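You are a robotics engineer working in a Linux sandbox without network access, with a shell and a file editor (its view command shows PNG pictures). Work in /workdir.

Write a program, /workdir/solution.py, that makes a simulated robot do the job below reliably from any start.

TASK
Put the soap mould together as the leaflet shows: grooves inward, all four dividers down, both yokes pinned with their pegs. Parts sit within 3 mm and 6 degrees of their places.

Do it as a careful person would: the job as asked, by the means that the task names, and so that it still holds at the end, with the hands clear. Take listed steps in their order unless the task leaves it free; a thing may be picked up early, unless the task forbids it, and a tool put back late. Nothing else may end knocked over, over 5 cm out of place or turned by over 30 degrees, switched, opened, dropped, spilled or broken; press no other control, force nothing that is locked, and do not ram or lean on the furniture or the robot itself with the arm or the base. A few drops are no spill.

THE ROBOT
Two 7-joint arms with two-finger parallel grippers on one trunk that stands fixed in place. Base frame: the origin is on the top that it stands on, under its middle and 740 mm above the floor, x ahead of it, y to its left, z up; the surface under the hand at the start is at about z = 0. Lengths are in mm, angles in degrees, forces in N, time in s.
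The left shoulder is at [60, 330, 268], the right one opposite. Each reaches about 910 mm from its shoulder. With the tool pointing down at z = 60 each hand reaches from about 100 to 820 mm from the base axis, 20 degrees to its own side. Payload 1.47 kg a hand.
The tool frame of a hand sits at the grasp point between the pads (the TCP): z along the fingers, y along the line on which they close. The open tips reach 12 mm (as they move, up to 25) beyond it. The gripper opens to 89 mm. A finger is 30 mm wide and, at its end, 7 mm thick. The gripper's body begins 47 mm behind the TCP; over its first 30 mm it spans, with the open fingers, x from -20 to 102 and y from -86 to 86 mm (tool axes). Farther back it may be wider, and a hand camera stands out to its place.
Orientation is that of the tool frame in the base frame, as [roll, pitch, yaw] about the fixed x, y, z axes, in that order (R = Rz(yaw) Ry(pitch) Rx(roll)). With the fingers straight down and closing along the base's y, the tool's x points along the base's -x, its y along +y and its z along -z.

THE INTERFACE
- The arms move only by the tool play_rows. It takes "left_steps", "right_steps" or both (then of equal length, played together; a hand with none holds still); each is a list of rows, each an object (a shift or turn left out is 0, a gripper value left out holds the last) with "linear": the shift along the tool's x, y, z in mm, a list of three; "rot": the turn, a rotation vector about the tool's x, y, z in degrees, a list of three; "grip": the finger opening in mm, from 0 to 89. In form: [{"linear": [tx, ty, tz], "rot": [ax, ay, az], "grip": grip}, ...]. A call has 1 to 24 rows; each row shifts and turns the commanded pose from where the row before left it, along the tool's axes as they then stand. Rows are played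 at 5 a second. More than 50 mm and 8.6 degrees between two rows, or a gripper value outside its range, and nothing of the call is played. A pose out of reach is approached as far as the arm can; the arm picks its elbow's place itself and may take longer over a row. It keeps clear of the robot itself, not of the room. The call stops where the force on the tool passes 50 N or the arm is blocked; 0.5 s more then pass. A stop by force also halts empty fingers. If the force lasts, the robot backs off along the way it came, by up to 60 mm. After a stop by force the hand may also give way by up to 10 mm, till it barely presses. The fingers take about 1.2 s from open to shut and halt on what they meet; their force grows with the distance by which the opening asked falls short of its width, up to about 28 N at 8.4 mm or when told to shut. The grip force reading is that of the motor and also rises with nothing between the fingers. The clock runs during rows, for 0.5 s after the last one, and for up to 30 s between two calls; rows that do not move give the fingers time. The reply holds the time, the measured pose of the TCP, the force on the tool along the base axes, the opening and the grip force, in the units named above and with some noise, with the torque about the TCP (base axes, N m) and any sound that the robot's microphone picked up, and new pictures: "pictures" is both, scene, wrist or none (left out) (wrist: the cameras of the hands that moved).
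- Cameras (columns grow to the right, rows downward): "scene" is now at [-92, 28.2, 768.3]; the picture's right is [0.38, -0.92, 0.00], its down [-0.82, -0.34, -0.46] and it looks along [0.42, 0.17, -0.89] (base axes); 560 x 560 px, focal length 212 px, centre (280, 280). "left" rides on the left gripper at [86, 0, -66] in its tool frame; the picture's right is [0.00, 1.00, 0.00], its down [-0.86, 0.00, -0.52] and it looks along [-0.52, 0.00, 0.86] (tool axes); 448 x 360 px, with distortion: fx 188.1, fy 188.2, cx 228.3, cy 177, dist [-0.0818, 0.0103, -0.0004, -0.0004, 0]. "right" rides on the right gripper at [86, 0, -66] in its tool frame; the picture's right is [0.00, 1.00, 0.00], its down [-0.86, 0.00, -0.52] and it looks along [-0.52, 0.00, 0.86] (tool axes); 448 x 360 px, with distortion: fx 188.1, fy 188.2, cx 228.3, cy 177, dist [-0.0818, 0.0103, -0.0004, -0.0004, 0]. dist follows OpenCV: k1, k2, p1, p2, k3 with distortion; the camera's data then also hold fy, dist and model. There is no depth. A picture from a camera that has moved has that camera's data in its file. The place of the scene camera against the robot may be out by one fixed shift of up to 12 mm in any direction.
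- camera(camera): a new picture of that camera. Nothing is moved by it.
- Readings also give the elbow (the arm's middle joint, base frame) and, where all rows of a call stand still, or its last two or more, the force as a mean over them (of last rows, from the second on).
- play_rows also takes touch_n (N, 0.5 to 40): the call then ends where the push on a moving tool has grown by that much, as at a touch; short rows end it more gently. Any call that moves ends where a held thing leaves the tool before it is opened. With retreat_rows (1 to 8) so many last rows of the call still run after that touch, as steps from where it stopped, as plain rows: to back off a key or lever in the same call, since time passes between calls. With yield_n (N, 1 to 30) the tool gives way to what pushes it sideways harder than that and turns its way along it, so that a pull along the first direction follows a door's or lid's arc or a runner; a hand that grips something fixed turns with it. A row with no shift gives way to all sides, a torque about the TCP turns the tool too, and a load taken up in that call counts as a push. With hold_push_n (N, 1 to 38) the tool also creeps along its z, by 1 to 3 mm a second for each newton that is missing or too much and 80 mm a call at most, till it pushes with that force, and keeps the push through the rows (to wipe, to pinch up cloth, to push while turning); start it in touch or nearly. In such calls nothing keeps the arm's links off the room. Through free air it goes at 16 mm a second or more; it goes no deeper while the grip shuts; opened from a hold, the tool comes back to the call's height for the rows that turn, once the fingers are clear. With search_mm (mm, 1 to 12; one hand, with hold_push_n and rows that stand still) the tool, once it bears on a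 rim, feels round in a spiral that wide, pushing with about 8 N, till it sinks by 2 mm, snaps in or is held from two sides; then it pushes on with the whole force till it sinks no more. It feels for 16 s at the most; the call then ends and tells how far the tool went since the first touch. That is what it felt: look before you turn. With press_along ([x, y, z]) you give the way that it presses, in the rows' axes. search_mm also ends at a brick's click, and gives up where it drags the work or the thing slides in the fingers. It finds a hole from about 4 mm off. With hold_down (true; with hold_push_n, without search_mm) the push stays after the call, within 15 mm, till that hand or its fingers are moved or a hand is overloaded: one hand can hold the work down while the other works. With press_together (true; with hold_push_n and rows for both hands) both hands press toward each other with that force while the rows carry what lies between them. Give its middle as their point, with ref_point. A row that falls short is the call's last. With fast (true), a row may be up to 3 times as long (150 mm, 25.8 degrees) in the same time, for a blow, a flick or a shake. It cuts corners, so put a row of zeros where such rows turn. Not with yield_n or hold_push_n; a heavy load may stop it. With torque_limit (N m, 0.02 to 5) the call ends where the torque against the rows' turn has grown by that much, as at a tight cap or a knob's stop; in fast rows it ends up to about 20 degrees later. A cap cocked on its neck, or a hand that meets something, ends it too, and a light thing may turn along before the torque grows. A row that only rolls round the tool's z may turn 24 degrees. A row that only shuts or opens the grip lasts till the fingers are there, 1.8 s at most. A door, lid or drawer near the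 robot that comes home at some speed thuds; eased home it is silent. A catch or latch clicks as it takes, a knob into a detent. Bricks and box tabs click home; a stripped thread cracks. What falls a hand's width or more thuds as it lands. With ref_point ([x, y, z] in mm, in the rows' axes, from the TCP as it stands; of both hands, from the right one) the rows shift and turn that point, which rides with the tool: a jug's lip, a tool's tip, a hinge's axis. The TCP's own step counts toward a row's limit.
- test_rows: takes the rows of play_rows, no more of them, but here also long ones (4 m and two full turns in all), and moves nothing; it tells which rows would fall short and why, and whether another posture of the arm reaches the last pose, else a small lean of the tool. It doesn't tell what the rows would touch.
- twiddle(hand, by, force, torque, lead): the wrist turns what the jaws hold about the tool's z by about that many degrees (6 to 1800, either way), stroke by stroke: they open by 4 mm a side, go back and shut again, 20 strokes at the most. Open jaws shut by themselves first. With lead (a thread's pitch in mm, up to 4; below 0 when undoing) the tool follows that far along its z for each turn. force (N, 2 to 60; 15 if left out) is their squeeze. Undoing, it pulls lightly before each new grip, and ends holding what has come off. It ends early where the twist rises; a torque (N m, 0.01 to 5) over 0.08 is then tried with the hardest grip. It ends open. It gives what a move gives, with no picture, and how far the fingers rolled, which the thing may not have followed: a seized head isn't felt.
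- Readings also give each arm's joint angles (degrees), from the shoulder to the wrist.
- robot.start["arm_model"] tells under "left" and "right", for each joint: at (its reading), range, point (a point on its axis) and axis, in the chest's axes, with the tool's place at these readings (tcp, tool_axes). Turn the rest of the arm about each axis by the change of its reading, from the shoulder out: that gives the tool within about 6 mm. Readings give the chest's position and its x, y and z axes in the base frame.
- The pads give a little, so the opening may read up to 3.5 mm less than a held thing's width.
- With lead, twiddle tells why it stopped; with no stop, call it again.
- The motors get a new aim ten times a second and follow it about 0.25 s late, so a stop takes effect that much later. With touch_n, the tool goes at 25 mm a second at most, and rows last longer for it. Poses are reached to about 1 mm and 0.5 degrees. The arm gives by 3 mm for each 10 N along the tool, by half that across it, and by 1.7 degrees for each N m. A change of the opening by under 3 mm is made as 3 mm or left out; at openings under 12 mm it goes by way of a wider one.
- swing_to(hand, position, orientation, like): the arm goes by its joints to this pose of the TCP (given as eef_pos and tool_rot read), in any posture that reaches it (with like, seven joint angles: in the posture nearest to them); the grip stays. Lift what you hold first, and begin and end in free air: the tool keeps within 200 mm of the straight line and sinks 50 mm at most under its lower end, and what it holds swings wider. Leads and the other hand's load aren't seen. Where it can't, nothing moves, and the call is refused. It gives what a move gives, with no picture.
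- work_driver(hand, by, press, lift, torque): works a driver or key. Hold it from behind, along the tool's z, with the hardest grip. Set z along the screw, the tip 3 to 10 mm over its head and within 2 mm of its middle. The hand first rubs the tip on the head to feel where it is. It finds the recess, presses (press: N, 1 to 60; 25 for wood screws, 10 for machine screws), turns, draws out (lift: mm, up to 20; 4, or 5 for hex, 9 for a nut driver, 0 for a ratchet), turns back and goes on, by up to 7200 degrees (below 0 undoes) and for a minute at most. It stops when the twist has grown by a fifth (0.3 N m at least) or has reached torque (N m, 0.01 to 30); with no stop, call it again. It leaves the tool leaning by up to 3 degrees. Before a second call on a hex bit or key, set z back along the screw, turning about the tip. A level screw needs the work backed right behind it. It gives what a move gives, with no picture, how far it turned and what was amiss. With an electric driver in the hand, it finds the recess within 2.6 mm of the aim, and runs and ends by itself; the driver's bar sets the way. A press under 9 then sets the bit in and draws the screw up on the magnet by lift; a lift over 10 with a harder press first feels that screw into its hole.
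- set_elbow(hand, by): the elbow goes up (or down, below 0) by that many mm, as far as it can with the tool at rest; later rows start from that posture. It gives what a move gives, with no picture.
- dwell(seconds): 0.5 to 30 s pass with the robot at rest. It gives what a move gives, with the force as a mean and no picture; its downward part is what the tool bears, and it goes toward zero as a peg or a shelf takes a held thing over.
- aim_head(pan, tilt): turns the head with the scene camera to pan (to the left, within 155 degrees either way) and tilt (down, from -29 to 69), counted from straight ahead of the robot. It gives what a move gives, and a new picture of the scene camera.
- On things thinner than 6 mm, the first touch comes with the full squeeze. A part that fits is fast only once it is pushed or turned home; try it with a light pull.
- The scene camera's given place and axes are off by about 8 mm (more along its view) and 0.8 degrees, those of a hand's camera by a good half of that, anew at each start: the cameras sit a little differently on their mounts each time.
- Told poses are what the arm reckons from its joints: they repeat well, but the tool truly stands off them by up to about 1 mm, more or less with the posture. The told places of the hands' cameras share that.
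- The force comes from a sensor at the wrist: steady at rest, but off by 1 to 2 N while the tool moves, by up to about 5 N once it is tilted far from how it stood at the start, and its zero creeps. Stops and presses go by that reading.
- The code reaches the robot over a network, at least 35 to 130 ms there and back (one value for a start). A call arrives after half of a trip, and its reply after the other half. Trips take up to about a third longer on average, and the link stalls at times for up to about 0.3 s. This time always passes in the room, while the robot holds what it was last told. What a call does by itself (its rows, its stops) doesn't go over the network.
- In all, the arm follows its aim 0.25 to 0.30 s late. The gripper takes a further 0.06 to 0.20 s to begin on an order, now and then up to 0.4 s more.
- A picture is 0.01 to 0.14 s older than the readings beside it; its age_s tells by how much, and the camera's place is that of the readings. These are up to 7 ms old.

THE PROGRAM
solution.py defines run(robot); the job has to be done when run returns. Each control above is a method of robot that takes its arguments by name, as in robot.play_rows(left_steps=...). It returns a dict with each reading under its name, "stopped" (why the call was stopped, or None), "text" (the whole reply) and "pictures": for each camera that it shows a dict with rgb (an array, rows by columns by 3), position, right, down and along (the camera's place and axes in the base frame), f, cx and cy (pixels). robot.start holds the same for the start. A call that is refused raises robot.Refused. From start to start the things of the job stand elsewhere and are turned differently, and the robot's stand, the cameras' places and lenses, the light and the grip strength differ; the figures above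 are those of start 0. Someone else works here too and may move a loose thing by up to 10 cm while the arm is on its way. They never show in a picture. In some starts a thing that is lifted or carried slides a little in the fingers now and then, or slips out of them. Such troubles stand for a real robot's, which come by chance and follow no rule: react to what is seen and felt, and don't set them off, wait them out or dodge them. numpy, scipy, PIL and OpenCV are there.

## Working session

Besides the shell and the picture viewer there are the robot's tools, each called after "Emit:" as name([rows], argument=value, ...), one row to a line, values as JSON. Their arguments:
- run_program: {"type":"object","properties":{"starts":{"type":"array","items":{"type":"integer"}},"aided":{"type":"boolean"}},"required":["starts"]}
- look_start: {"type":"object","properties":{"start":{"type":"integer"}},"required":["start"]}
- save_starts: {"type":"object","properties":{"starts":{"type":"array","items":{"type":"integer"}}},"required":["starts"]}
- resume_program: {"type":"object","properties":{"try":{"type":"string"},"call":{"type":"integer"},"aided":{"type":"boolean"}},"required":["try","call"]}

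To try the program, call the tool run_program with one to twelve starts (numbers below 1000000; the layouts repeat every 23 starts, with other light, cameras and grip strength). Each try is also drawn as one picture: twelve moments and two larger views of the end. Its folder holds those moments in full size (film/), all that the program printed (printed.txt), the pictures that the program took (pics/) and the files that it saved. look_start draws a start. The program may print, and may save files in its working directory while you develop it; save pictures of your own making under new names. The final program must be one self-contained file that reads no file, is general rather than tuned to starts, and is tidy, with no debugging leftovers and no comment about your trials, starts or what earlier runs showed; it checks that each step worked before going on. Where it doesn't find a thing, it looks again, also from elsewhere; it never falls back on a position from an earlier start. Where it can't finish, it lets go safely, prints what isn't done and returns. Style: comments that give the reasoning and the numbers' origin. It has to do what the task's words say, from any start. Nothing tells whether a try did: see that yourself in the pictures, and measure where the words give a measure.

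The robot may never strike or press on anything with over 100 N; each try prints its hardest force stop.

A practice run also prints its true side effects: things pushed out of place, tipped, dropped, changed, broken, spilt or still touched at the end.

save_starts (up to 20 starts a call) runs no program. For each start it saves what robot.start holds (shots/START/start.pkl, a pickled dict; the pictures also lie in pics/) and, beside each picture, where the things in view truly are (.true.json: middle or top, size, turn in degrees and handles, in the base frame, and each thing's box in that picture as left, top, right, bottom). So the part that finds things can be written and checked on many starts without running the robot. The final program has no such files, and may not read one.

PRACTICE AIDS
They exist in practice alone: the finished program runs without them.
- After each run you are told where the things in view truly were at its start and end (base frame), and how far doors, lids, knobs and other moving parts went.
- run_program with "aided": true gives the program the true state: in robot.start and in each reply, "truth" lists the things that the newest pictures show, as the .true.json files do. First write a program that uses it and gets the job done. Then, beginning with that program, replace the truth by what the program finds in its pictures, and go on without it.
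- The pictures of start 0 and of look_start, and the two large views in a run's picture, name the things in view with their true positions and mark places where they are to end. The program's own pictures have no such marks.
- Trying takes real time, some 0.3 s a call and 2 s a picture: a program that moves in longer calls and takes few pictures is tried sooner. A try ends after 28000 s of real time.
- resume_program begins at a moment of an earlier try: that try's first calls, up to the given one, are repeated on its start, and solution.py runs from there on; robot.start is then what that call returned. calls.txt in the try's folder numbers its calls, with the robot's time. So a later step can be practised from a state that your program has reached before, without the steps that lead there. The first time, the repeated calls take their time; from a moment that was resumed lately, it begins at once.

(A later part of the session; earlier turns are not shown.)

```bash
cd /workdir; cat src/40_arm* src/50_bench*
```

```text
# ---------------------------------------------------------------- the arms
class Trouble(Exception):
    """A step did not work out; the text says how."""


def upright(at, heading):
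    """The tool pointing down at a point, its camera looking along the heading."""
    return pose(at, (0, 0, heading)) @ spin(y=180)


def above(T, by):
    """A tool pose raised along the pads' plane, as steeply as that allows."""
    return shift(*by * frame((0, 0, 0), T[:3, 1], (0, 0, 1))[:3, 2]) @ T


class Arm:
    def __init__(self, robot, name, readings):
        self.robot, self.name, self.readings = robot, name, readings
        self.side = 1 if name == 'left' else -1
        model = readings['arm_model'][name]
        self.points = np.array(model['point']) + readings['chest position']
        self.axes, self.zero, self.limits = (np.array(model[k]) for k in ('axis', 'at', 'range'))
        self.tool = pose(np.add(model['tcp'], readings['chest position']),
                         turn_of(np.transpose(model['tool_axes'])))
        self.shoulder = self.points[1]
        self.camera = Camera()
        self.aim = self.pose                    # rows add up from the commanded pose
        self.load = self.grasp = None           # the body in the fingers, and how it was taken
        self.misses = 0                         # how often that has failed to go into its place
        self.berths = []                        # postures to wait in while the other arm works
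        self.grudges = []                       # tool poses that did not work out

    @property
    def pose(self):
        T = pose(self.readings[self.name + '_eef_pos'])
        T[:3, :3] = Rotation.from_euler('xyz', self.readings[self.name + '_tool_rot'], True).as_matrix()
        return T

    @property
    def force(self):
        return np.array(self.readings[self.name + '_ft_force'])

    @property
    def torque(self):
        return np.array(self.readings[self.name + '_wrist_torque'])

    @property
    def opening(self):
        return self.readings[self.name + '_gripper_width']

    @property
    def joints(self):
        return np.array(self.readings[self.name + '_joint angles'])

    def chain(self, joints):
        """The tool's pose, and the joints' points and axes, at these joint angles."""
        T, points, axes = np.eye(4), [], []
        for point, axis, change in zip(self.points, self.axes, joints - self.zero):
            points.append(apply(T, point))
            axes.append(T[:3, :3] @ axis)
            link = pose(turn=axis * change)
            link[:3, 3] = point - link[:3, :3] @ point
            T = T @ link
        return T @ self.tool, np.array(points), np.array(axes)

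    def rough_posture(self, T):
        """Joint angles from the triangle of upper arm and forearm, as if the tool pointed straight down."""
        x, y, z = apply(T, (0, 0, -WRIST[1])) - self.shoulder
        azimuth = np.degrees(np.arctan2(y, x))
        wrist = np.array([np.hypot(x, y) - WRIST[0], z])
        a, b = norm(UPPER_ARM), norm(FOREARM)
        d = np.clip(norm(wrist), 100, a + b - 10)
        lean = lambda v: np.degrees(np.arctan2(*v))
        opposite = lambda p, q, r: np.degrees(np.arccos((p * p + q * q - r * r) / (2 * p * q)))
        j2 = lean(wrist) - opposite(a, d, b) - lean(UPPER_ARM)
        j4 = 180 - opposite(a, b, d) + lean(UPPER_ARM) - lean(FOREARM)
        j7 = self.side * wrap(yaw_of(T) - azimuth)
        return np.array([-self.side * azimuth, j2, 0, j4, 0, 180 - j2 - j4, j7])

    def posture(self, T, like=None):
        """Joint angles for a pose, with the elbow straight up or as in `like`; None if it is out of reach."""
        joints = self.rough_posture(T) if like is None else like
        # Newton's method; a degree counts as much as 5 mm.
        scale = np.repeat((1, 5), 3)
        for _ in range(15):
            here, points, axes = self.chain(joints)
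            error = offset(T, here) * scale
            if norm(error) < 0.5:
                joints = wrap(joints)
                # The arm is straight with the fourth joint at 23 degrees, and steers badly near that.
                return joints if self.leeway(joints).min() > 1 and joints[3] > 40 else None
            J = (np.c_[np.radians(np.cross(axes, here[:3, 3] - points)), axes] * scale).T
            J[:, 2] = 0
            step = J.T @ np.linalg.solve(J @ J.T + 0.01 * np.eye(6), error)
            joints = joints + step * min(1, 30 / np.abs(step).max())
        return None

    def leeway(self, joints):
        return np.minimum(joints - self.limits[:, 0], self.limits[:, 1] - joints)

    def limbs(self, joints):
        """Wrist, forearm, upper arm and the shoulder's housing as balls: centres and radii."""
        tool, points, axes = self.chain(joints)
        knots = [apply(tool, (0, 0, -170)), apply(tool, (0, 0, -WRIST[1])), points[5], points[3], points[1]]
        steps = np.r_[0, 0.5, 1, 1.5, np.linspace(2, 4, 13)]
        centres = np.transpose([np.interp(steps, range(5), k) for k in np.transpose(knots)])
        housing = points[1] - self.side * 60 * axes[1] + np.outer((0, 0.3), points[3] - points[1])
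        return np.r_[centres, housing], np.r_[np.interp(steps, range(5), (45, 48, 55, 72, 72)), 73, 73]

    def note(self, reply):
        """Take in a reply. Returns why the call was stopped, if it was."""
        self.readings.update(reply)
        stopped = reply['stopped']
        if stopped or norm(offset(self.pose, self.aim)) > 6:
            self.aim, stopped = self.pose, stopped or 'it fell short of its aim'
        # The pads give by 3.5 mm at most, so any narrower opening has nothing in it.
        if self.load and self.opening < self.grasp.width - 3.6:
            part = self.unload()
            part.lost = True
            raise Trouble(f'the {part.shape.name} has slipped out of the fingers')
        return stopped

    def unload(self):
        """Count the held part as standing where it is now, and return it."""
        part, self.load = self.load, None
        part.put(self.pose @ part.in_hand, ON_TABLE)
        return part

    def swing(self, joints):
        """Go to a posture by the joints, which also undoes any drift of the elbow and of the aim."""
        T = self.chain(joints)[0]
        angles = Rotation.from_matrix(T[:3, :3]).as_euler('xyz', True)
        try:
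            reply = self.robot.swing_to(hand=self.name, position=T[:3, 3].tolist(),
                                        orientation=angles.tolist(), like=joints.tolist())
        except self.robot.Refused as refused:
            log('REFUSED', self.name, self.joints, joints, refused)  #DBG
            # A swing wants more room than rows do; 2.5 degrees of a joint make a row of 40 mm at most.
            way = np.linspace(self.joints, joints, int(np.abs(joints - self.joints).max() / 2.5) + 2)
            return self.follow([self.chain(j)[0] for j in way[1:]], 45)
        self.aim = T
        return self.note(reply)

    def go(self, way, goal=None):
        """Rise straight to the first posture, swing through the others, and come down straight to the goal."""
        top = self.chain(way[0])[0]
        stopped = norm(offset(top, self.aim)) > 3 and self.move(top)
        for a, b in zip(way, way[1:]):
            # A swing keeps near its chord, so a wide one is made in pieces.
            for joints in np.linspace(a, b, int(np.abs(b - a)[:6].max() / 70) + 2)[1:]:
                stopped = stopped or self.swing(joints)
        if not stopped and goal is not None and norm(offset(goal, self.aim)) > 0.1:
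            stopped = self.move(goal, 20)
        if stopped:
            raise Trouble(f'the {self.name} arm was stopped on its way: {stopped}')

    def play(self, poses, grip=None, **options):
        """Play one row for each pose. Returns why the call was stopped, if it was."""
        for first in range(0, len(poses), 24):
            rows = []
            for T in poses[first:first + 24]:
                step = inv(self.aim) @ T
                rows.append({'linear': step[:3, 3].tolist(), 'rot': turn_of(step).tolist()})
                self.aim = T
            if grip is not None:
                rows[0]['grip'] = float(grip)
            stopped = self.note(self.robot.play_rows(**{self.name + '_steps': rows}, **options))
            if stopped:
                return stopped
        return None

    def follow(self, stops, step=30.0, turn=6.0, **options):
        """Go straight from pose to pose, in rows of at most this many mm and degrees."""
        poses = []
        for start, end in zip([self.aim, *stops], stops):
            way = offset(end, start)
            count = max(1, int(np.ceil(max(norm(way[:3]) / step, norm(way[3:]) / turn))))
            poses += [moved(start, way * k / count) for k in range(1, count + 1)]
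        return self.play(poses, **options)

    def move(self, T, step=30.0, **options):
        return self.follow([T], step, **options)

    def lift(self, by, step=30.0, **options):
        return self.move(shift(z=by) @ self.aim, step, **options)

    def back(self, by, step=30.0):
        """Draw the fingers out along the way that they point."""
        return self.move(self.aim @ shift(z=-by), step)

    def grip(self, opening):
        self.note(self.robot.play_rows(**{self.name + '_steps': [{'grip': float(opening)}]}))

    def look(self):
        """A picture, placed by the tool's reading, since it is by those readings that the hand is steered."""
        self.readings.update(self.robot.camera(camera=self.name))
        return View(self.readings['pictures'][self.name], self.camera, self.pose, self.opening)


# ---------------------------------------------------------------- getting about
CARRY_HEIGHT = 215.0    # of the TCP: a held part then clears the finished mould, 110 high, by 25 mm
SURVEY_HEIGHT = 340.0   # clear of the leaflet, and low enough for a peg to cover several pixels
CLOSE_HEIGHT = 240.0    # for a closer look, with the finger tips still well over the mould
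LEEWAY = np.array([40, 35, 0, 35, 15, 25, 60])   # how far a detour may take each joint
HOVER = 70.0            # the TCP over its grasp for a close look: the thing is then mid-picture


def connect(start, end, limits, free):
    """A way between two postures, in straight pieces that are all `free` (two random trees that meet)."""
    if free(start, end):
        return [start, end]
    low = np.maximum(np.minimum(start, end) - LEEWAY, limits[:, 0] + 3)
    high = np.minimum(np.maximum(start, end) + LEEWAY, limits[:, 1] - 3)
    trees = [[start]], [[end]]                  # each node is the way to it from its tree's root
    for turn in range(600):
        goal, tips = CHANCE.uniform(low, high), {}
        for side in (turn % 2, 1 - turn % 2):
            tip = min(trees[side], key=lambda way: norm(way[-1] - goal))
            for joints in np.linspace(tip[-1], goal, int(norm(goal - tip[-1]) / 15) + 2)[1:]:
                if not free(tip[-1], joints):
                    break
                tip = tip + [joints]
                trees[side].append(tip)
            tips[side], goal = tip, tip[-1]
        if norm(tips[0][-1] - tips[1][-1]) < 1e-6:
            way, rest = [start], tips[0][1:] + tips[1][-2::-1]
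            while rest:
                skip = next((k for k in range(len(rest) - 1, 0, -1) if free(way[-1], rest[k])), 0)
                way, rest = way + [rest[skip]], rest[skip + 1:]
            return way
    return None


class Bench:
    """What is known of the table, and safe ways for the arms over it."""

    def __init__(self, robot):
        readings = dict(robot.start)
        self.arms = [Arm(robot, name, readings) for name in ('left', 'right')]
        self.bodies, self.furniture, self.room = [], [], None
        self.strains = {}                       # those worked out for the plan in hand

    def other(self, arm):
        return self.arms[arm is self.arms[0]]

    @property
    def resting(self):
        """All the things that are not in a hand."""
        return [b for b in self.furniture + self.bodies if not b.held]

    def gaps(self, arm, joints, opening, load=None, without=None, berths=None):
        """How near a posture comes to the table, other arm, walls, posts, own arm and each thing.

        The other arm counts as standing in the best of the given berths, or else as it stands.
        """
        hand, points, radii = self.bulk(arm, joints, opening, load)
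        other = self.other(arm)

        def post(xy, radius, height):
            return np.maximum(norm(points[:, :2] - xy) - radius, points[:, 2] - height) - radii

        # The posts' radii hold the margin that the robot itself keeps from them. An arm's upper part
        # stands on its own post, so only hand and wrist count against that.
        gaps = [hand[:, 2], np.max([self.gap_to(other, berth, points, radii) for berth in berths or [other.joints]]),
                self.room.walls - points[:, :2] - radii[:, None], post((0, 0), 40, 800),
                post(other.shoulder[:2], 70, 300), post(arm.shoulder[:2], 70, 300)[:len(hand) + 3],
                cdist(hand, points[-8:]) - radii[-8:]]
        gaps += [b.distance(points) - radii for b in self.resting if b is not without]
        return np.array([g.min() for g in gaps])

    @staticmethod
    def bulk(arm, joints, opening, load=None):
        """Points on the hand and its load; then these and the limbs together, as balls."""
        tool = arm.chain(joints)[0]
        hand = apply(tool, hand_skin(round(opening)))
        if load:
            hand = np.r_[hand, apply(tool @ load.in_hand, skin(load.shape.bounds))]
        centres, radii = arm.limbs(joints)
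        return hand, np.r_[hand, centres], np.r_[np.zeros(len(hand)), radii]

    @staticmethod
    def gap_to(arm, joints, points, radii):
        """From balls to an arm in a posture, with the 15 mm more that the robot keeps from its housing."""
        centres, sizes = arm.limbs(joints)
        sizes[-2:] += 15
        load = apply(arm.load.in_hand, skin(arm.load.shape.bounds, 40)) if arm.load else np.zeros((0, 3))
        hand = apply(arm.chain(joints)[0], [(0, 0, -20), (20, 0, -100), *load])
        centres, sizes = np.r_[centres, hand], np.r_[sizes, 90, 90, np.full(len(load), 20)]
        return (cdist(points, centres) - sizes - radii[:, None]).min()

    def over(self, arm, T, berths, like=None):
        """The posture for a pose lifted to the carrying height; None if there is none.

        The hand is drawn in if it is then out of reach, or away if it is too near the other arm.
        """
        other = self.other(arm)
        inward, away = arm.shoulder[:2] - T[:2, 3], T[:2, 3] - other.shoulder[:2]
        steps = [inward * share for share in (0, 0.04, 0.08, 0.12, 0.16)] + [away / norm(away) * d for d in (25, 50, 80)]
        best = -np.inf, None
        for step in steps:
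            joints = arm.posture(shift(*step, max(0, CARRY_HEIGHT - T[2, 3])) @ T, like)
            if joints is not None:
                gap = max(self.gap_to(other, berth, *self.bulk(arm, joints, 40)[1:]) for berth in berths)
                if gap > 8:
                    return joints
                best = max(best, (gap, joints), key=lambda b: b[0])
        return best[1]

    def strain(self, arm, T, opening, without=None, rise=HOVER):
        """How awkward it is to come down to a pose; infinite where the hand can't."""
        key = arm, opening, without, rise, (np.round(T, 2) + 0.0).tobytes()
        if key in self.strains:
            return self.strains[key]
        self.strains[key], berths = np.inf, self.other(arm).berths
        total = sum(8 * np.exp(-norm(offset(T, grudge)) / 25) for grudge in arm.grudges)
        for z in (0, rise, None):
            joints = self.over(arm, T, berths) if z is None else arm.posture(shift(z=z) @ T)
            if joints is None:
                return np.inf
            gaps = self.gaps(arm, joints, opening, None, without, berths)
            if gaps.min() < 0 or arm.leeway(joints)[6] < 6:
                return np.inf
            # Last come a nearly straight arm, and one that reaches across close by the mast and the other shoulder.
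            if z is not None:
                total += (np.exp(-gaps / 12).sum() + np.exp(-arm.leeway(joints) / 8).sum()
                          + np.exp((40 - joints[3]) / 15) + 3 * ramp(joints[0], 68, 76))
        self.strains[key] = total
        return total

    def route(self, arm, goal, berth):
        """Postures from over the hand to over a goal, with the other arm in that berth; None if there is no way."""
        start, end = self.over(arm, arm.aim, [berth], arm.joints), self.over(arm, goal, [berth])
        if end is None:
            return None
        start = arm.joints if start is None else start
        gaps = lambda joints: self.gaps(arm, joints, arm.opening, arm.load, berths=[berth])
        # The way passes over all that may stand on the table, but need be no freer than its ends are.
        need = np.minimum(np.minimum(gaps(start), gaps(end)) - 2, [100] + [25] * (len(gaps(end)) - 1))
        between = lambda a, b: np.linspace(a, b, int(np.abs(b - a).max() / 5) + 2)[1:]
        return connect(start, end, arm.limits, lambda a, b: all((gaps(q) >= need).all() for q in between(a, b)))

    def travel(self, arm, goal, later=()):
        """Take the hand to a pose in free air, with the other arm out of its way there and at later poses."""
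        other = self.other(arm)
        postures = [arm.posture(T) for T in (goal, *later)] + [self.over(arm, goal, other.berths)]
        bulks = [self.bulk(arm, joints, arm.opening)[1:] for joints in postures if joints is not None]
        there = lambda berth: np.abs(other.joints - berth).max() < 5
        room = lambda berth: min(70, *(self.gap_to(other, berth, *bulk) for bulk in bulks))
        # An arm that holds a part had better wait over the bare table.
        exposed = lambda berth: bool(other.load) and self.space(other.chain(berth)[0][None, :2, 3], self.furniture)[0] < 60
        for berth in sorted(other.berths, key=lambda b: 50 * exposed(b) - room(b) - 25 * there(b))[:4] if bulks else ():
            way = room(berth) > -10 and self.route(arm, goal, berth)
            aside = way and not there(berth) and self.route(other, other.chain(berth)[0], arm.joints)
            if aside:
                other.go(aside)
            if way and (aside or there(berth)):
                return arm.go(way, goal)
        log('NOWAY', arm.name, arm.joints, other.joints, postures[0], np.array([room(b) for b in other.berths if bulks]))  #DBG
        raise Trouble(f'the {arm.name} arm has no free way')

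    def space(self, xy, things):
        """From points on the table to its edge, the posts, or the nearest of these things."""
        gaps = [np.minimum(xy - self.room.low, self.room.high - xy).min(1), cdist(xy, POSTS).min(1) - 110]
        return np.min(gaps + [b.distance(at_height(xy, 5)) for b in things], 0)

    def map_room(self, views):
        self.room, self.furniture = Room(views), []
        for shape in FURNITURE:
            self.furniture.append(Body(shape, Chart(views, self.room).footing(shape, self.resting), ON_TABLE))
        self.choose_berths()

    def choose_berths(self):
        """An arm waits upright or leaning away, best as far round to its own side as the wall allows."""
        for arm in self.arms:
            arm.berths = []
            for radius, height, count in ((430, 400, 4), (570, 340, 2)):
                found = []
                for azimuth in arm.side * np.arange(80, -21, -10):
                    at = apply(spin(z=azimuth), (radius, 0, 0)) + (*arm.shoulder[:2], height)
                    joints = arm.posture(upright(at, azimuth + 180))
                    _, points, radii = self.bulk(arm, joints, 89)
                    if (self.room.walls - points[:, :2] - radii[:, None]).min() > 30:
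                        found.append(joints)
                arm.berths += found[::3][:count]

    def look_at(self, xy, earlier=(), height=SURVEY_HEIGHT):
        """A picture of a spot on the table, from a side other than those of the earlier views."""
        options = []
        for arm, heading, back in itertools.product(self.arms, range(0, 360, 30), (0.25, 0.6)):
            ahead = apply(spin(z=heading), (1, 0, 0))
            T = upright(np.r_[xy, height] - ahead * back * height, heading)
            joints = arm.posture(T)
            if not arm.load and joints is not None and self.gaps(arm, joints, 89, berths=self.other(arm).berths[:1]).min() > 25:
                eye = (T @ HAND_CAMERA)[:3, 3]
                seen = sum(np.exp(-norm(eye - v.eye[:3, 3]) / 150) for v in earlier)
                options.append((seen + back + np.exp(-arm.leeway(joints)[6] / 20), arm, T))
        for _, arm, T in sorted(options, key=lambda o: o[0])[:5]:
            with contextlib.suppress(Trouble):
                self.travel(arm, T)
                if arm.opening < 85:
                    arm.grip(89)
                return [arm.look()]
        return []

    def first_views(self):
        """Four pictures with each hand, from poses that are safe wherever the wall is."""
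        views = []
        for arm in self.arms:
            arm.lift(SURVEY_HEIGHT - arm.aim[2, 3], grip=89)
        spots = ((440, 380, 180), (440, 110, 180), (330, 140, 90), (340, 330, -90))
        postures = {arm: [arm.posture(upright((x, arm.side * y, SURVEY_HEIGHT), arm.side * heading))
                          for x, y, heading in spots] for arm in self.arms}
        for arm in self.arms:
            arm.swing(postures[arm][0])
        for arm in self.arms:
            own = [arm.look()]
            for joints in postures[arm][1:]:
                arm.swing(joints)
                own.append(arm.look())
            first_calibration(own)
            views += own
        return views

    def find(self, body, views, guesses=(), near=None):
        """Find a body in the views, first near a spot if one is given; take more views till it shows."""
        table = [(x, y) for y in np.linspace(self.room.low[1] + 200, self.room.high[1] - 200, 4) for x in (150, 380)]
        for attempt in range(8):
            local = near is not None and attempt < 3
            chart = Chart(views, self.room, near, 200 + body.shape.size[0] / 3) if local else Chart(views, self.room)
            slanting = len(body.shape.rests) > 1 and (local or attempt > 1)
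            match = search(chart, body, self.resting, guesses, body.shape.rests, slanting) if views else 0.0
            turn_hole_up(views, body)
            log('find', body.shape.name, float(match), body.T[:3, 3], yaw_of(body.T), body.T[2, :3], len(views))  #DBG
            if match > (SURE if local and attempt == 0 else MATCH):
                body.lost = False
                return True
            # A poor match is often the right thing half hidden, so that gets a closer look first.
            if match > MATCH / 3 and attempt % 2 == 0:
                guesses, spots, height = [*guesses, body.T], [body.middle[:2]] * 2, CLOSE_HEIGHT
            elif local:
                spots, height = near + corners(box(90, 90, 0))[::2, :2], CLOSE_HEIGHT
            else:
                spots, height = table, SURVEY_HEIGHT
            for xy in spots:
                views += self.look_at(xy, views, height)
        return False
```

```bash
cd /workdir; cat src/55_grasps* src/60_job*
```

```text
# ---------------------------------------------------------------- ways to hold a part
# For each kind of part: the width that the fingers take, how far down its top they reach,
# how far from its middle they may do so, and how far above its seat it first meets the mould.
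WIDTH = {SIDE: 16, END: 18, DIVIDER: 5, YOKE: 20, PEG: 18}
REACH = {SIDE: 26, END: 24, DIVIDER: 24, YOKE: 12.5, PEG: 17}
OFF_CENTRE = {SIDE: (0, -39, 39, -78, 78), END: (0, -22, 22), DIVIDER: (0,), YOKE: (0, -33, 33), PEG: (0,)}
ENTRY = {SIDE: BASE_TOP - POCKET_FLOOR, END: RIM - BASE_TOP, DIVIDER: RIM - BASE_TOP, YOKE: YOKE_LEGS, PEG: PEG_SHANK}
# The blocks by which a part can be picked up however it lies, and the axes across which.
# Pads touch a round piece only along its middle.
HANDLES = {SIDE: [(SIDE.bounds, (1, 2))], END: [(END.bounds, (0, 1, 2))],
           DIVIDER: [(DIVIDER.hull[0], (0, 1)), (box(15, 2.5, (0, 76)), (2,))],
           YOKE: [(box(50, 10, (YOKE_LEGS, 30)), (1, 2))],
           PEG: [(box(2, 9, (PEG_SHANK, 46)), (1,)), (box(2, 3.3, (0, 20)), (1,)), (box(2, 2, (0, 49)), (2,))]}


# The tool's pose in a part's frame, the width between the pads, and how wide they open to get there.
# A grasp `seats` the part if the fingers can stay on all the way into the mould.
Grasp = collections.namedtuple('Grasp', 'cost T width opening seats')


def twins(shape):
    """The turns that leave a part looking the same."""
    if shape is SIDE:
        return [np.eye(4), shift(z=SIDE.size[2]) @ spin(y=180)]
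    return [spin(z=a) for a in range(0, 360, 15 if shape is PEG else 180)]


def all_rests(shape):
    return [rest @ twin for rest in shape.rests for twin in twins(shape)[::6 if shape is PEG else 1]]


@functools.cache
def seating_grasps(shape):
    """Ways to take a part from its top, across its thickness.

    Beside an arm's foot the hand has no room over the part's middle: it may then take it nearer
    an end, and lean in the part's plane.
    """
    found = []
    for twin, heading, lean, along in itertools.product(
            twins(shape), (0, 180) if shape is SIDE else (0,), (0, -15, 15, -30, 30), OFF_CENTRE[shape]):
        # The finger's lowest corner goes equally deep at any lean, and nearer the middle as it leans.
        corner = np.copysign(15, lean)
        T = (twin @ pose((along, 0, shape.size[2] - REACH[shape]), (0, 0, heading)) @ shift(-corner * (1 - abs(lean) / 45))
             @ spin(y=180 - lean) @ shift(-corner, 0, -tip_reach(WIDTH[shape])))
        camera = apply(T, (104, 0, -47))
        if shape.distance(camera[None])[0] > 10:
            found.append(Grasp((lean / 12) ** 2 + (12 * along / shape.size[0]) ** 2 / 2, T,
                               WIDTH[shape], WIDTH[shape] + 18, True))
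    return sorted(found, key=lambda g: g.cost)


def lifting_grasps(part, others):
    """Ways to pick a part up however it lies, with the fingers as deep as the things round it allow."""
    shape, world, found = part.shape, part.world(), []
    near = [b.distance for b in others if b is not part and b.distance(part.middle[None])[0] < norm(shape.size) / 2 + 60]
    near += [lambda points: box_distance(apply(inv(world), points), shape.boxes)]
    turns = [world]
    if shape is PEG:
        level = world @ spin(z=np.degrees(np.arctan2(world[2, 1], world[2, 0])))
        turns = [level @ spin(z=a) for a in range(0, 180, 30 if abs(world[2, 2]) > 0.9 else 180)]
    handles = [(block, axis) for block, axes in HANDLES[shape] for axis in axes]
    for T, (block, axis), spare in itertools.product(turns, handles, (18, 7)):
        if abs(T[2, axis]) > 0.6:
            continue
        middle, width = frame(apply(T, block.mean(0)), T[:3, axis], (0, 0, 1)), np.ptp(block[:, axis])
        half, _, top = apply(inv(middle) @ T, corners(block)).max(0)
        opening = min(89, round(width) + spare)
        # What the finger tips sweep as they shut, and the rest of the hand.
        swept = [skin(box(15, (s * (width / 2 + 1.5), s * (opening / 2 + 7)), tip_reach(width) - np.array([25, 0])), 5)
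                 for s in (1, -1)]
        hand = np.concatenate([*swept, hand_skin(opening)])
        depths = np.arange(8, -0.4 * top, -0.5)[:25]
        for heading, lean, along in itertools.product(
                (0, 180), range(-45, 46, 15), {max(0, half - 15) * k for k in (0, -0.5, 0.5, -1, 1)}):
            tools = [middle @ pose((along, 0, -depth), (0, 0, heading)) @ spin(y=180 - lean) @ shift(z=-tip_reach(width))
                     for depth in depths]
            for depth, tool in zip(depths, tools):
                points = apply(tool, hand)
                if points[:, 2].min() > 1 and all(distance(points).min() > 1 for distance in near):
                    cost = 1 + (lean / 20) ** 2 + (8 * along / norm(shape.size)) ** 2 + (8 - depth) / 4 + 35 / spare
                    found.append(Grasp(cost, inv(world) @ tool, width, opening, False))
                    break
    return sorted(found, key=lambda g: g.cost)


def hands_apart(giver, taker):
    """How near two hands on one part come to each other, as the one comes and the other goes."""
    gaps = []
    for a, b in ((giver, taker), (taker, giver)):
        points = np.concatenate([hand_skin(a.opening) - (0, 0, back) for back in (0, 20, 45, 70)])
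        gaps += [box_distance(apply(inv(b.T) @ a.T, points), hand_boxes(opening)).min() for opening in (b.width, b.opening)]
    return min(gaps)


def meetings(giver, taker, side):
    """Poses of a part in mid-air before the trunk, at which two hands on it come from their own sides."""
    tips, wrists = (np.array([apply(g.T, (0, 0, -back)) for g in (giver, taker)]) for back in (0, WRIST[1]))
    between = frame(tips.mean(0), side * (wrists[0] - wrists[1]), (wrists - tips).mean(0) + 5 * giver.T[:3, 0])
    for tilt, at in itertools.product((2, -25, 25, -50, 50, -85, 85, 175),
                                      ((330, 0, 280), (330, 100, 280), (330, -100, 280), (400, 0, 330))):
        yield pose(at, (0, tilt, 0)) @ inv(between)


def way_in(shape, end, face):
    """A part's way into the mould, as poses about its seat, with one lower corner leading.

    Pockets and grooves have no more play than the arm has scatter. So a side's corner dips in well
    clear of the walls and is drawn against the long one and then the short one, which nudges the
    loose base into line. A block or divider feels to and fro for the groove at one end, leans on
    that side a little, and feels for the groove at its other end.
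    """
    # The corner's way in from the end wall, in from the long wall and down from the rim; pitch, roll, yaw.
    if shape is SIDE:
        stages = [(5, 3, -3, 3, 12, 0), (5, 3, 2.5, 3, 12, 0), (5, -2.5, 2.7, 3, 12, 0), (5, -2, 7, 3, 0, 0),
                  (-3, -1.5, 7, 3, 0, 0), (-4, -1.5, 7.5, 1, 0, 0), (-4, -1.5, 7.5, 0, 0, 0)]
    elif shape in (END, DIVIDER):
        stages = [(2, 0, -4, 6, 0, 0), (2, 0, 1.5, 6, 0, 0), (2, 2, 1.7, 6, 0, 0), (2, -2, 1.9, 6, 0, 0),
                  (2, 0, 2.1, 6, 0, 0), (1, 0, 5, 6, 0, 0), (-2, 0, 5.5, 6, 0, 0), (-2, 0, 5.5, 2.8, 0, 0),
                  (-2, 0, 5.5, 2.6, 0, 1.7), (-2, 0, 5.5, 2.4, 0, -1.7), (-2, 0, 5.5, 2.2, 0, 0),
                  (-2, 0, 7, 0, 0, 0), (0, 0, 10, 0, 0, 0)]
    else:
        stages = [(0, 0, -4, 0, 0, 0), (0, 0, 6, 0, 0, 0)]
    corner = shape.bounds[1] * (end, face, 0)
    return [pose(corner + (-end * x, -face * y, ENTRY[shape] - depth), (0, 0, yaw)) @ spin(y=end * pitch)
            @ spin(x=-face * roll) @ shift(*-corner) for x, y, depth, pitch, roll, yaw in stages]


def apart(shape, A, B):
    """How far a part's ends lie apart between two poses of it."""
    points = corners(shape.bounds)
    return norm(apply(A, points) - apply(B, points)).max()


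# ---------------------------------------------------------------- handling the parts
SAGGING = (0.15, 0.3, 4, 0.3, 0.1, 0.3)         # if a held part gives way at all, it mostly just sinks
JUST_SEEN = (0.6, 0.6, 0.1, 0.03, 0.03, 0.2)    # the arm's slack between two pictures
HELD_OUT = (4, 4, 4, 0.5, 0.5, 0.5)             # a part in the other hand
# The play that each kind of part has at its place on the base.
IN_MOULD = {SIDE: (0.4, 0.4, 0.1, 0.3, 0.05, 0.15), END: (0.6, 0.8, 0.2, 0.2, 0.5, 0.8),
            DIVIDER: (0.6, 0.8, 0.2, 0.2, 0.5, 0.8), YOKE: (1, 0.6, 0.2, 0.2, 0.3, 0.8),
            PEG: (1, 1, 0.3, 1, 1, 0.1)}
# The leaflet's steps, each with its places on the base.
STEPS = {SIDE: [pose((0, POCKET_Y, POCKET_FLOOR)), pose((0, -POCKET_Y, POCKET_FLOOR), (0, 0, 180))],
         END: [pose((x, 0, BASE_TOP), (0, 0, 90)) for x in END_X],
         DIVIDER: [pose((x, 0, BASE_TOP), (0, 0, 90)) for x in DIVIDER_X],
         YOKE: [pose((x, 0, RIM - YOKE_LEGS), (0, 0, 90)) for x in END_X],
         PEG: [pose((x, 0, RIM - YOKE_LEGS), (0, 0, 90)) for x in END_X]}
SLOTS = [pose((x, 0, HOLDER_FLOOR), (0, 0, 90)) for x in HOLDER_X]


class Handling(Bench):
    """The things that can be done with a part. Each checks its own outcome, and raises Trouble if that is bad."""

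    def __init__(self, robot):
        super().__init__(robot)
        self.base, self.holder = (Body(shape, shift(-999), ON_TABLE) for shape in (BASE, HOLDER))
        self.just_found = None

    def loose(self, shape):
        return [b for b in self.bodies if b.shape is shape and b.root is not self.base]

    def mounted(self, shape):
        return [b for b in self.bodies if b.shape is shape and b.root is self.base]

    def vacant(self, shape):
        return [p for p in STEPS.get(shape, ()) if all(norm(b.T[:2, 3] - p[:2, 3]) > 15 for b in self.mounted(shape))]

    def seat(self, shape, place):
        """A place on the base, corrected for where the parts under it truly sit."""
        if shape is SIDE:
            return place
        top = lambda body, x=0: apply(body.T, (x, 0, body.shape.size[2]))[:2]
        hole = lambda kind: min(map(top, self.mounted(kind)), key=lambda xy: norm(xy - place[:2, 3]))
        a, b = (top(side, place[0, 3] * np.sign(side.T[0, 0])) for side in self.mounted(SIDE))
        middle, skew = (a + b) / 2, np.degrees(np.arctan((a[0] - b[0]) / (b[1] - a[1])))
        if shape is YOKE:
            middle[0], skew = hole(END)[0], 0
        elif shape is PEG:
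            middle, skew = (hole(END) + hole(YOKE)) / 2, 0
        return pose((*middle, place[2, 3]), (0, 0, 90 + skew))

    def check(self, arm, body):
        """Fit a body anew in a picture from where the hand is, and make sure that it has not been moved."""
        view, was = arm.look(), body.T
        chart = Chart([view], self.room, body.middle[:2], 130 + body.shape.size[0] / 2)
        match = search(chart, body, self.resting, [was], [spin(z=-yaw_of(was)) @ shift(*-was[:2, 3]) @ was])
        if body.shape is PEG:
            # It looks the same at any turn, so it keeps the one that the plan was made for.
            body.put(body.T @ spin(z=yaw_of(inv(body.T) @ was)), ON_TABLE)
        log('check', body.shape.name, match, offset(body.T, was))  #DBG
        # Just where it was seen before, a weaker match will do.
        if match < (MATCH if apart(body.shape, body.T, was) > 5 else 0.33):
            body.put(was, ON_TABLE)
            body.lost = True
            raise Trouble(f'the {body.shape.name} does not show where it was')
        if apart(body.shape, body.T, was) > 14 or turn_hole_up([view], body):
            raise Trouble(f'the {body.shape.name} does not stand as it did')
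        fit([view], family(body, self.resting), self.resting, (2, 2))
        log('  ', keep(view, trace(view, family(body, self.resting), self.resting, 2)))  #DBG
        return view

    def shut_on(self, arm, part, grasp, goal):
        """Shut the fingers. Returns whether they hold something of the right width."""
        arm.grip(0)
        log('grip', arm.opening, arm.force, offset(arm.pose, goal))  #DBG
        if not -3.6 < arm.opening - grasp.width < 2:
            arm.grip(grasp.opening)
            return False
        # The pads draw the part into their plane; within that it stays as the hand found it.
        x, _, z, _, pitch, _ = offset(inv(arm.pose) @ goal, np.eye(4))
        in_hand = pose((x, 0, z), (0, pitch, 0)) @ inv(grasp.T)
        # A side is the same either way up; its top is what faces the hand.
        part.put(np.eye(4), SAGGING, min((in_hand @ twin for twin in twins(part.shape)), key=lambda T: round(T[2, 2], 3)))
        arm.load, arm.grasp, arm.misses = part, grasp, 0
        return True

    def take(self, arm, part, grasp, later):
        self.travel(arm, above(part.world() @ grasp.T, HOVER), [part.world() @ grasp.T, *later])
        arm.grip(grasp.opening)
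        goal = self.check(arm, part.root).as_told(part.world() @ grasp.T)
        arm.move(above(goal, HOVER - 25))
        if grasp.seats:
            stopped = arm.move(goal, 5, touch_n=5)
        else:
            # A part that lies flat leaves the tips little to spare, so they feel for what it lies on,
            # and then rise by as much as they will come forward in shutting.
            forward = tip_reach(grasp.width) - tip_reach(grasp.opening)
            stopped = arm.move(above(goal, 6), 5, touch_n=4)
            if not stopped:
                touched = arm.move(above(goal, -forward - 3), 1, touch_n=3)
                log('feel', touched and touched[:20], offset(arm.pose, goal), forward)  #DBG
                arm.move(above(arm.aim, forward + 0.4) if touched else above(goal, -1))
                stopped = arm.pose[2, 3] > goal[2, 3] + 3.5
        if stopped or not self.shut_on(arm, part, grasp, goal):
            log('take', part.shape.name, stopped, offset(arm.pose, goal))  #DBG
            arm.move(above(arm.aim, HOVER), 15)
            part.root.lost = True
            raise Trouble(f'the fingers did not get hold of the {part.shape.name}')
        # Slowly at first: a divider has to come out of its slot without taking the holder along.
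        stopped = arm.lift(24, 4) or arm.lift(HOVER - 24, 15)
        if stopped:
            self.let_go(arm).lost = True
            raise Trouble(f'lifting the {part.shape.name} was stopped: {stopped}')

    def let_go(self, arm):
        part = arm.unload()
        arm.grip(min(89, arm.grasp.width + 12))
        arm.move(above(arm.aim, 50), 10)
        return part

    def put_down(self, arm, T):
        """Set the held part on the table, to take it anew."""
        part = arm.load
        goal = T @ inv(part.in_hand)
        self.travel(arm, shift(z=HOVER) @ goal, [goal])
        # It may have sunk in the fingers, so the table is felt for.
        arm.move(shift(z=12) @ goal, 5, touch_n=5) or arm.move(shift(z=-8) @ goal, 1, touch_n=4)
        log('put', offset(arm.pose, goal), arm.force)  #DBG
        if arm.pose[2, 3] > goal[2, 3] + 18:
            arm.lift(HOVER, 15)
            raise Trouble(f'something is in the way of the {part.shape.name}')
        self.let_go(arm).put(T, ON_TABLE)

    def hand_over(self, giver, grasp, T):
        """Hold the part out at T, and have the other hand take it by its top."""
        part, taker = giver.load, self.other(giver)
        self.travel(giver, T @ inv(part.in_hand))
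        shown = Body(part.shape, giver.pose @ part.in_hand, HELD_OUT)
        ready = shown.T @ grasp.T @ shift(z=-2 * HOVER)
        way = self.route(taker, ready, giver.joints)
        if not way:
            raise Trouble(f'the {taker.name} arm has no free way to the other hand')
        taker.go(way, ready)
        taker.grip(grasp.opening)
        stopped = taker.move(shown.T @ grasp.T @ shift(z=-HOVER), 5, touch_n=5)
        view = taker.look()
        scenery = [shown, Body(Shape('hand', None, hand_boxes(giver.opening)), giver.pose, HELD_OUT)]
        match = track([view], shown, [shown], scenery, [shown.T, sweep([view], shown, [shown], scenery)])
        log('over', match, offset(shown.T, shown.expected), stopped, keep(view, trace(view, [shown], scenery, 2)))  #DBG
        goal = view.as_told(shown.T @ grasp.T)
        if turn_hole_up([view], shown):
            part.put(np.eye(4), SAGGING, inv(giver.pose) @ shown.T)
            stopped = 'its hole is at the other side'
        stopped = stopped or (match < 0.3 and 'it does not show as it should')
        stopped = stopped or taker.move(goal @ shift(z=-50), 10) or taker.move(goal, 4, touch_n=5)
        if stopped or not self.shut_on(taker, part, grasp, goal):
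            giver.misses += 1
            taker.move(ready, 10)
            raise Trouble(f'the {part.shape.name} was not handed over: {stopped or "the fingers missed it"}')
        giver.load = None
        giver.grip(giver.grasp.opening)
        giver.back(40, 5) or giver.back(100, 20)
        log('  handed', taker.force, taker.opening)  #DBG

    def sight(self, arm, sigma):
        """Fit both the held part and the mould in one picture, so that the camera's errors cancel."""
        part, view, base = arm.load, arm.look(), self.base
        mould, scenery = family(base, self.resting), self.resting + [part]
        # A part can sink in the fingers but not rise; taken from the other hand, it may be 2 mm off either way.
        starts = [part.T] + [shift(z=-sunk) for sunk in range(0, 13, 2)]
        match = track([view], part, [part], scenery, starts, lambda T: T[2, 3] < 2.5)
        log('  regard', match, offset(part.T, part.expected))  #DBG
        base.put(base.T, sigma)
        match = track([view], base, mould, scenery, [base.T] + [sweep([view], base, mould, scenery)] * (sigma is ON_TABLE))
        log('  base', match, offset(base.T, base.expected)[[0, 1, 5]])  #DBG
        # The mould shows well in the first, higher look; less will do if it has just been seen from all sides.
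        if sigma is ON_TABLE and match < (MATCH if self.just_found is base else SURE):
            base.put(base.expected, ON_TABLE)
            base.lost = True
            raise Trouble('the mould does not show where it was')
        fit([view], mould + [part], scenery, (2, 2))
        log('  ', keep(view, trace(view, mould + [part], scenery, 2)))  #DBG
        return view

    def insert(self, arm, place, twin):
        part = arm.load
        shape, entry = part.shape, ENTRY[part.shape]

        def over(height, T=np.eye(4)):
            return shift(z=height) @ self.base.T @ self.seat(shape, place) @ T @ twin @ inv(part.in_hand)

        # From higher up the whole base shows, which a side held right over it hides.
        self.travel(arm, over(100), [over(0)])
        view = self.sight(arm, ON_TABLE)
        stopped = arm.move(view.as_told(over(entry + 12)), 5, touch_n=8)
        if not stopped:
            view = self.sight(arm, JUST_SEEN)
            # The end nearer the fingers leads, or the other after a miss; the part leans to where the hand has room.
            along, ways = (twin @ inv(part.in_hand))[0, 3], []
            for end, face in itertools.product((1, -1), repeat=2):
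                way = [view.as_told(over(0, T)) for T in way_in(shape, end, face)]
                cost = 100 * (end * along < -10) + ((end * twin[0, 0] > 0) == arm.misses)
                ways.append((cost + min(50, self.strain(arm, way[1], arm.grasp.width, rise=5)), way))
            stopped = self.feel_in(arm, min(ways, key=lambda w: w[0])[1], view.as_told(over(0))[2, 3])
        if stopped:
            arm.misses += 1
            arm.lift(max(5, over(entry + 15)[2, 3] - arm.aim[2, 3]), 3)
            raise Trouble(f'the {shape.name} did not go down')
        self.let_go(arm).put(self.seat(shape, place), IN_MOULD[shape], self.base)
        self.inspect([arm.look()], [part])

    @staticmethod
    def feel_in(arm, way, seated):
        """Take a part along its way in and down to the tool height `seated`. Returns whether it got stuck."""
        shape = arm.load.shape
        height = lambda: arm.pose[2, 3] - seated
        down = lambda to: shift(z=seated + to - arm.aim[2, 3]) @ arm.aim
        arm.move(way[0], 3)
        idle = arm.force[2]
        for k, T in enumerate(way[1:]):
            stopped = arm.move(T, 1, turn=1, touch_n=5 if shape in (YOKE, PEG) else 10)
            if stopped or VERBOSE: log('  in' if stopped else '  stage', k, arm.force @ (T @ arm.load.in_hand)[:3, :3], arm.torque @ (T @ arm.load.in_hand)[:3, :3], (offset(arm.pose, T).reshape(2, 3) @ (T @ arm.load.in_hand)[:3, :3]).ravel())  #DBG
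            # Light touches are part of the way in, but being held up by 2.5 mm is a corner on the rim.
            if stopped and arm.pose[2, 3] > T[2, 3] + 2.5 and shape is not PEG:
                return True
        # So is a lasting push on a block or divider, which turns in the fingers before it stops the hand.
        if shape in (END, DIVIDER): log('  push', float(arm.force[2] - idle))  #DBG
        if shape in (END, DIVIDER) and arm.force[2] - idle > 3.5:
            return True
        for _ in range(3 if shape is PEG else 1):
            stopped = height() > 10 and arm.move(down(4), 3, touch_n=6)
            stopped or arm.move(down(-4), 1, touch_n=5)
            log('  down', stopped and stopped[:20], arm.force, height())  #DBG
            # The holes in yoke and block are not bevelled; a peg that bears on either rim feels round for it.
            if shape is not PEG or height() < 10:
                break
            arm.play([arm.aim] * 2, hold_push_n=8, search_mm=3, press_along=(-arm.aim[2, :3]).tolist())
            arm.aim = arm.pose
            log('  searched', arm.readings['text'][:200], arm.force, height())  #DBG
        # What stands only a little high has sunk in the fingers; the picture afterwards tells.
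        return height() > min(ENTRY[shape] / 3, 6)

    def stance(self, views, part):
        """How far a part stands above its seat, at its higher end; with the pose that fits it best."""
        seat, sigma, half = part.expected, part.sigma, part.shape.bounds[1, 0]
        # A side may be caught on the rim with either end or both; the others wedge on their way down.
        rim = ENTRY[SIDE]
        lifts = [(0, rim), (rim, 0), (rim, rim)] if part.shape is SIDE else [(h, h) for h in (4, 8, 12)]
        starts = [part.T] + [seat @ pose((0, 0, (a + b) / 2), (0, np.degrees((a - b) / half / 2), 0)) for a, b in lifts]
        loose = Body(part.shape, seat, (0.7, 0.5, 4, 0.3, np.degrees(4 / max(half, 60)), 0.3), self.base)
        track(views, loose, [loose], [b for b in self.resting if b is not part], starts)
        return apply(inv(seat) @ loose.T, [(-half, 0, 0), (half, 0, 0)])[:, 2].max(), loose.world()

    def inspect(self, views, parts):
        """Fit the mould in the views, and give up for lost each of these parts that does not show in its place."""
        base, mould = self.base, family(self.base, self.resting)
        base.put(base.T, ON_TABLE)
        track(views, base, mould, self.resting, [base.T, sweep(views, base, mould, self.resting)])
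        traces = fit(views, mould, self.resting, (3, 2, 2))
        log('  ', keep(views[0], [e for e in traces if e.view is views[0]]))  #DBG
        base.lost = agreement(traces) < MATCH
        for part in () if base.lost else parts:
            match = agreement([e for e in traces if e.body is part], unseen=0.5)
            height, T = self.stance(views, part)
            log('  placed', part.shape.name, match, part.T[:3, 3], offset(part.T, part.expected)[3:], 'height', height)  #DBG
            # Seated parts come out up to 1.5 mm high for a side and 4 mm for the others; caught ones 8 and more.
            if match < 0.4 or height > 5:
                part.put(T, ON_TABLE)
                part.lost = True
```

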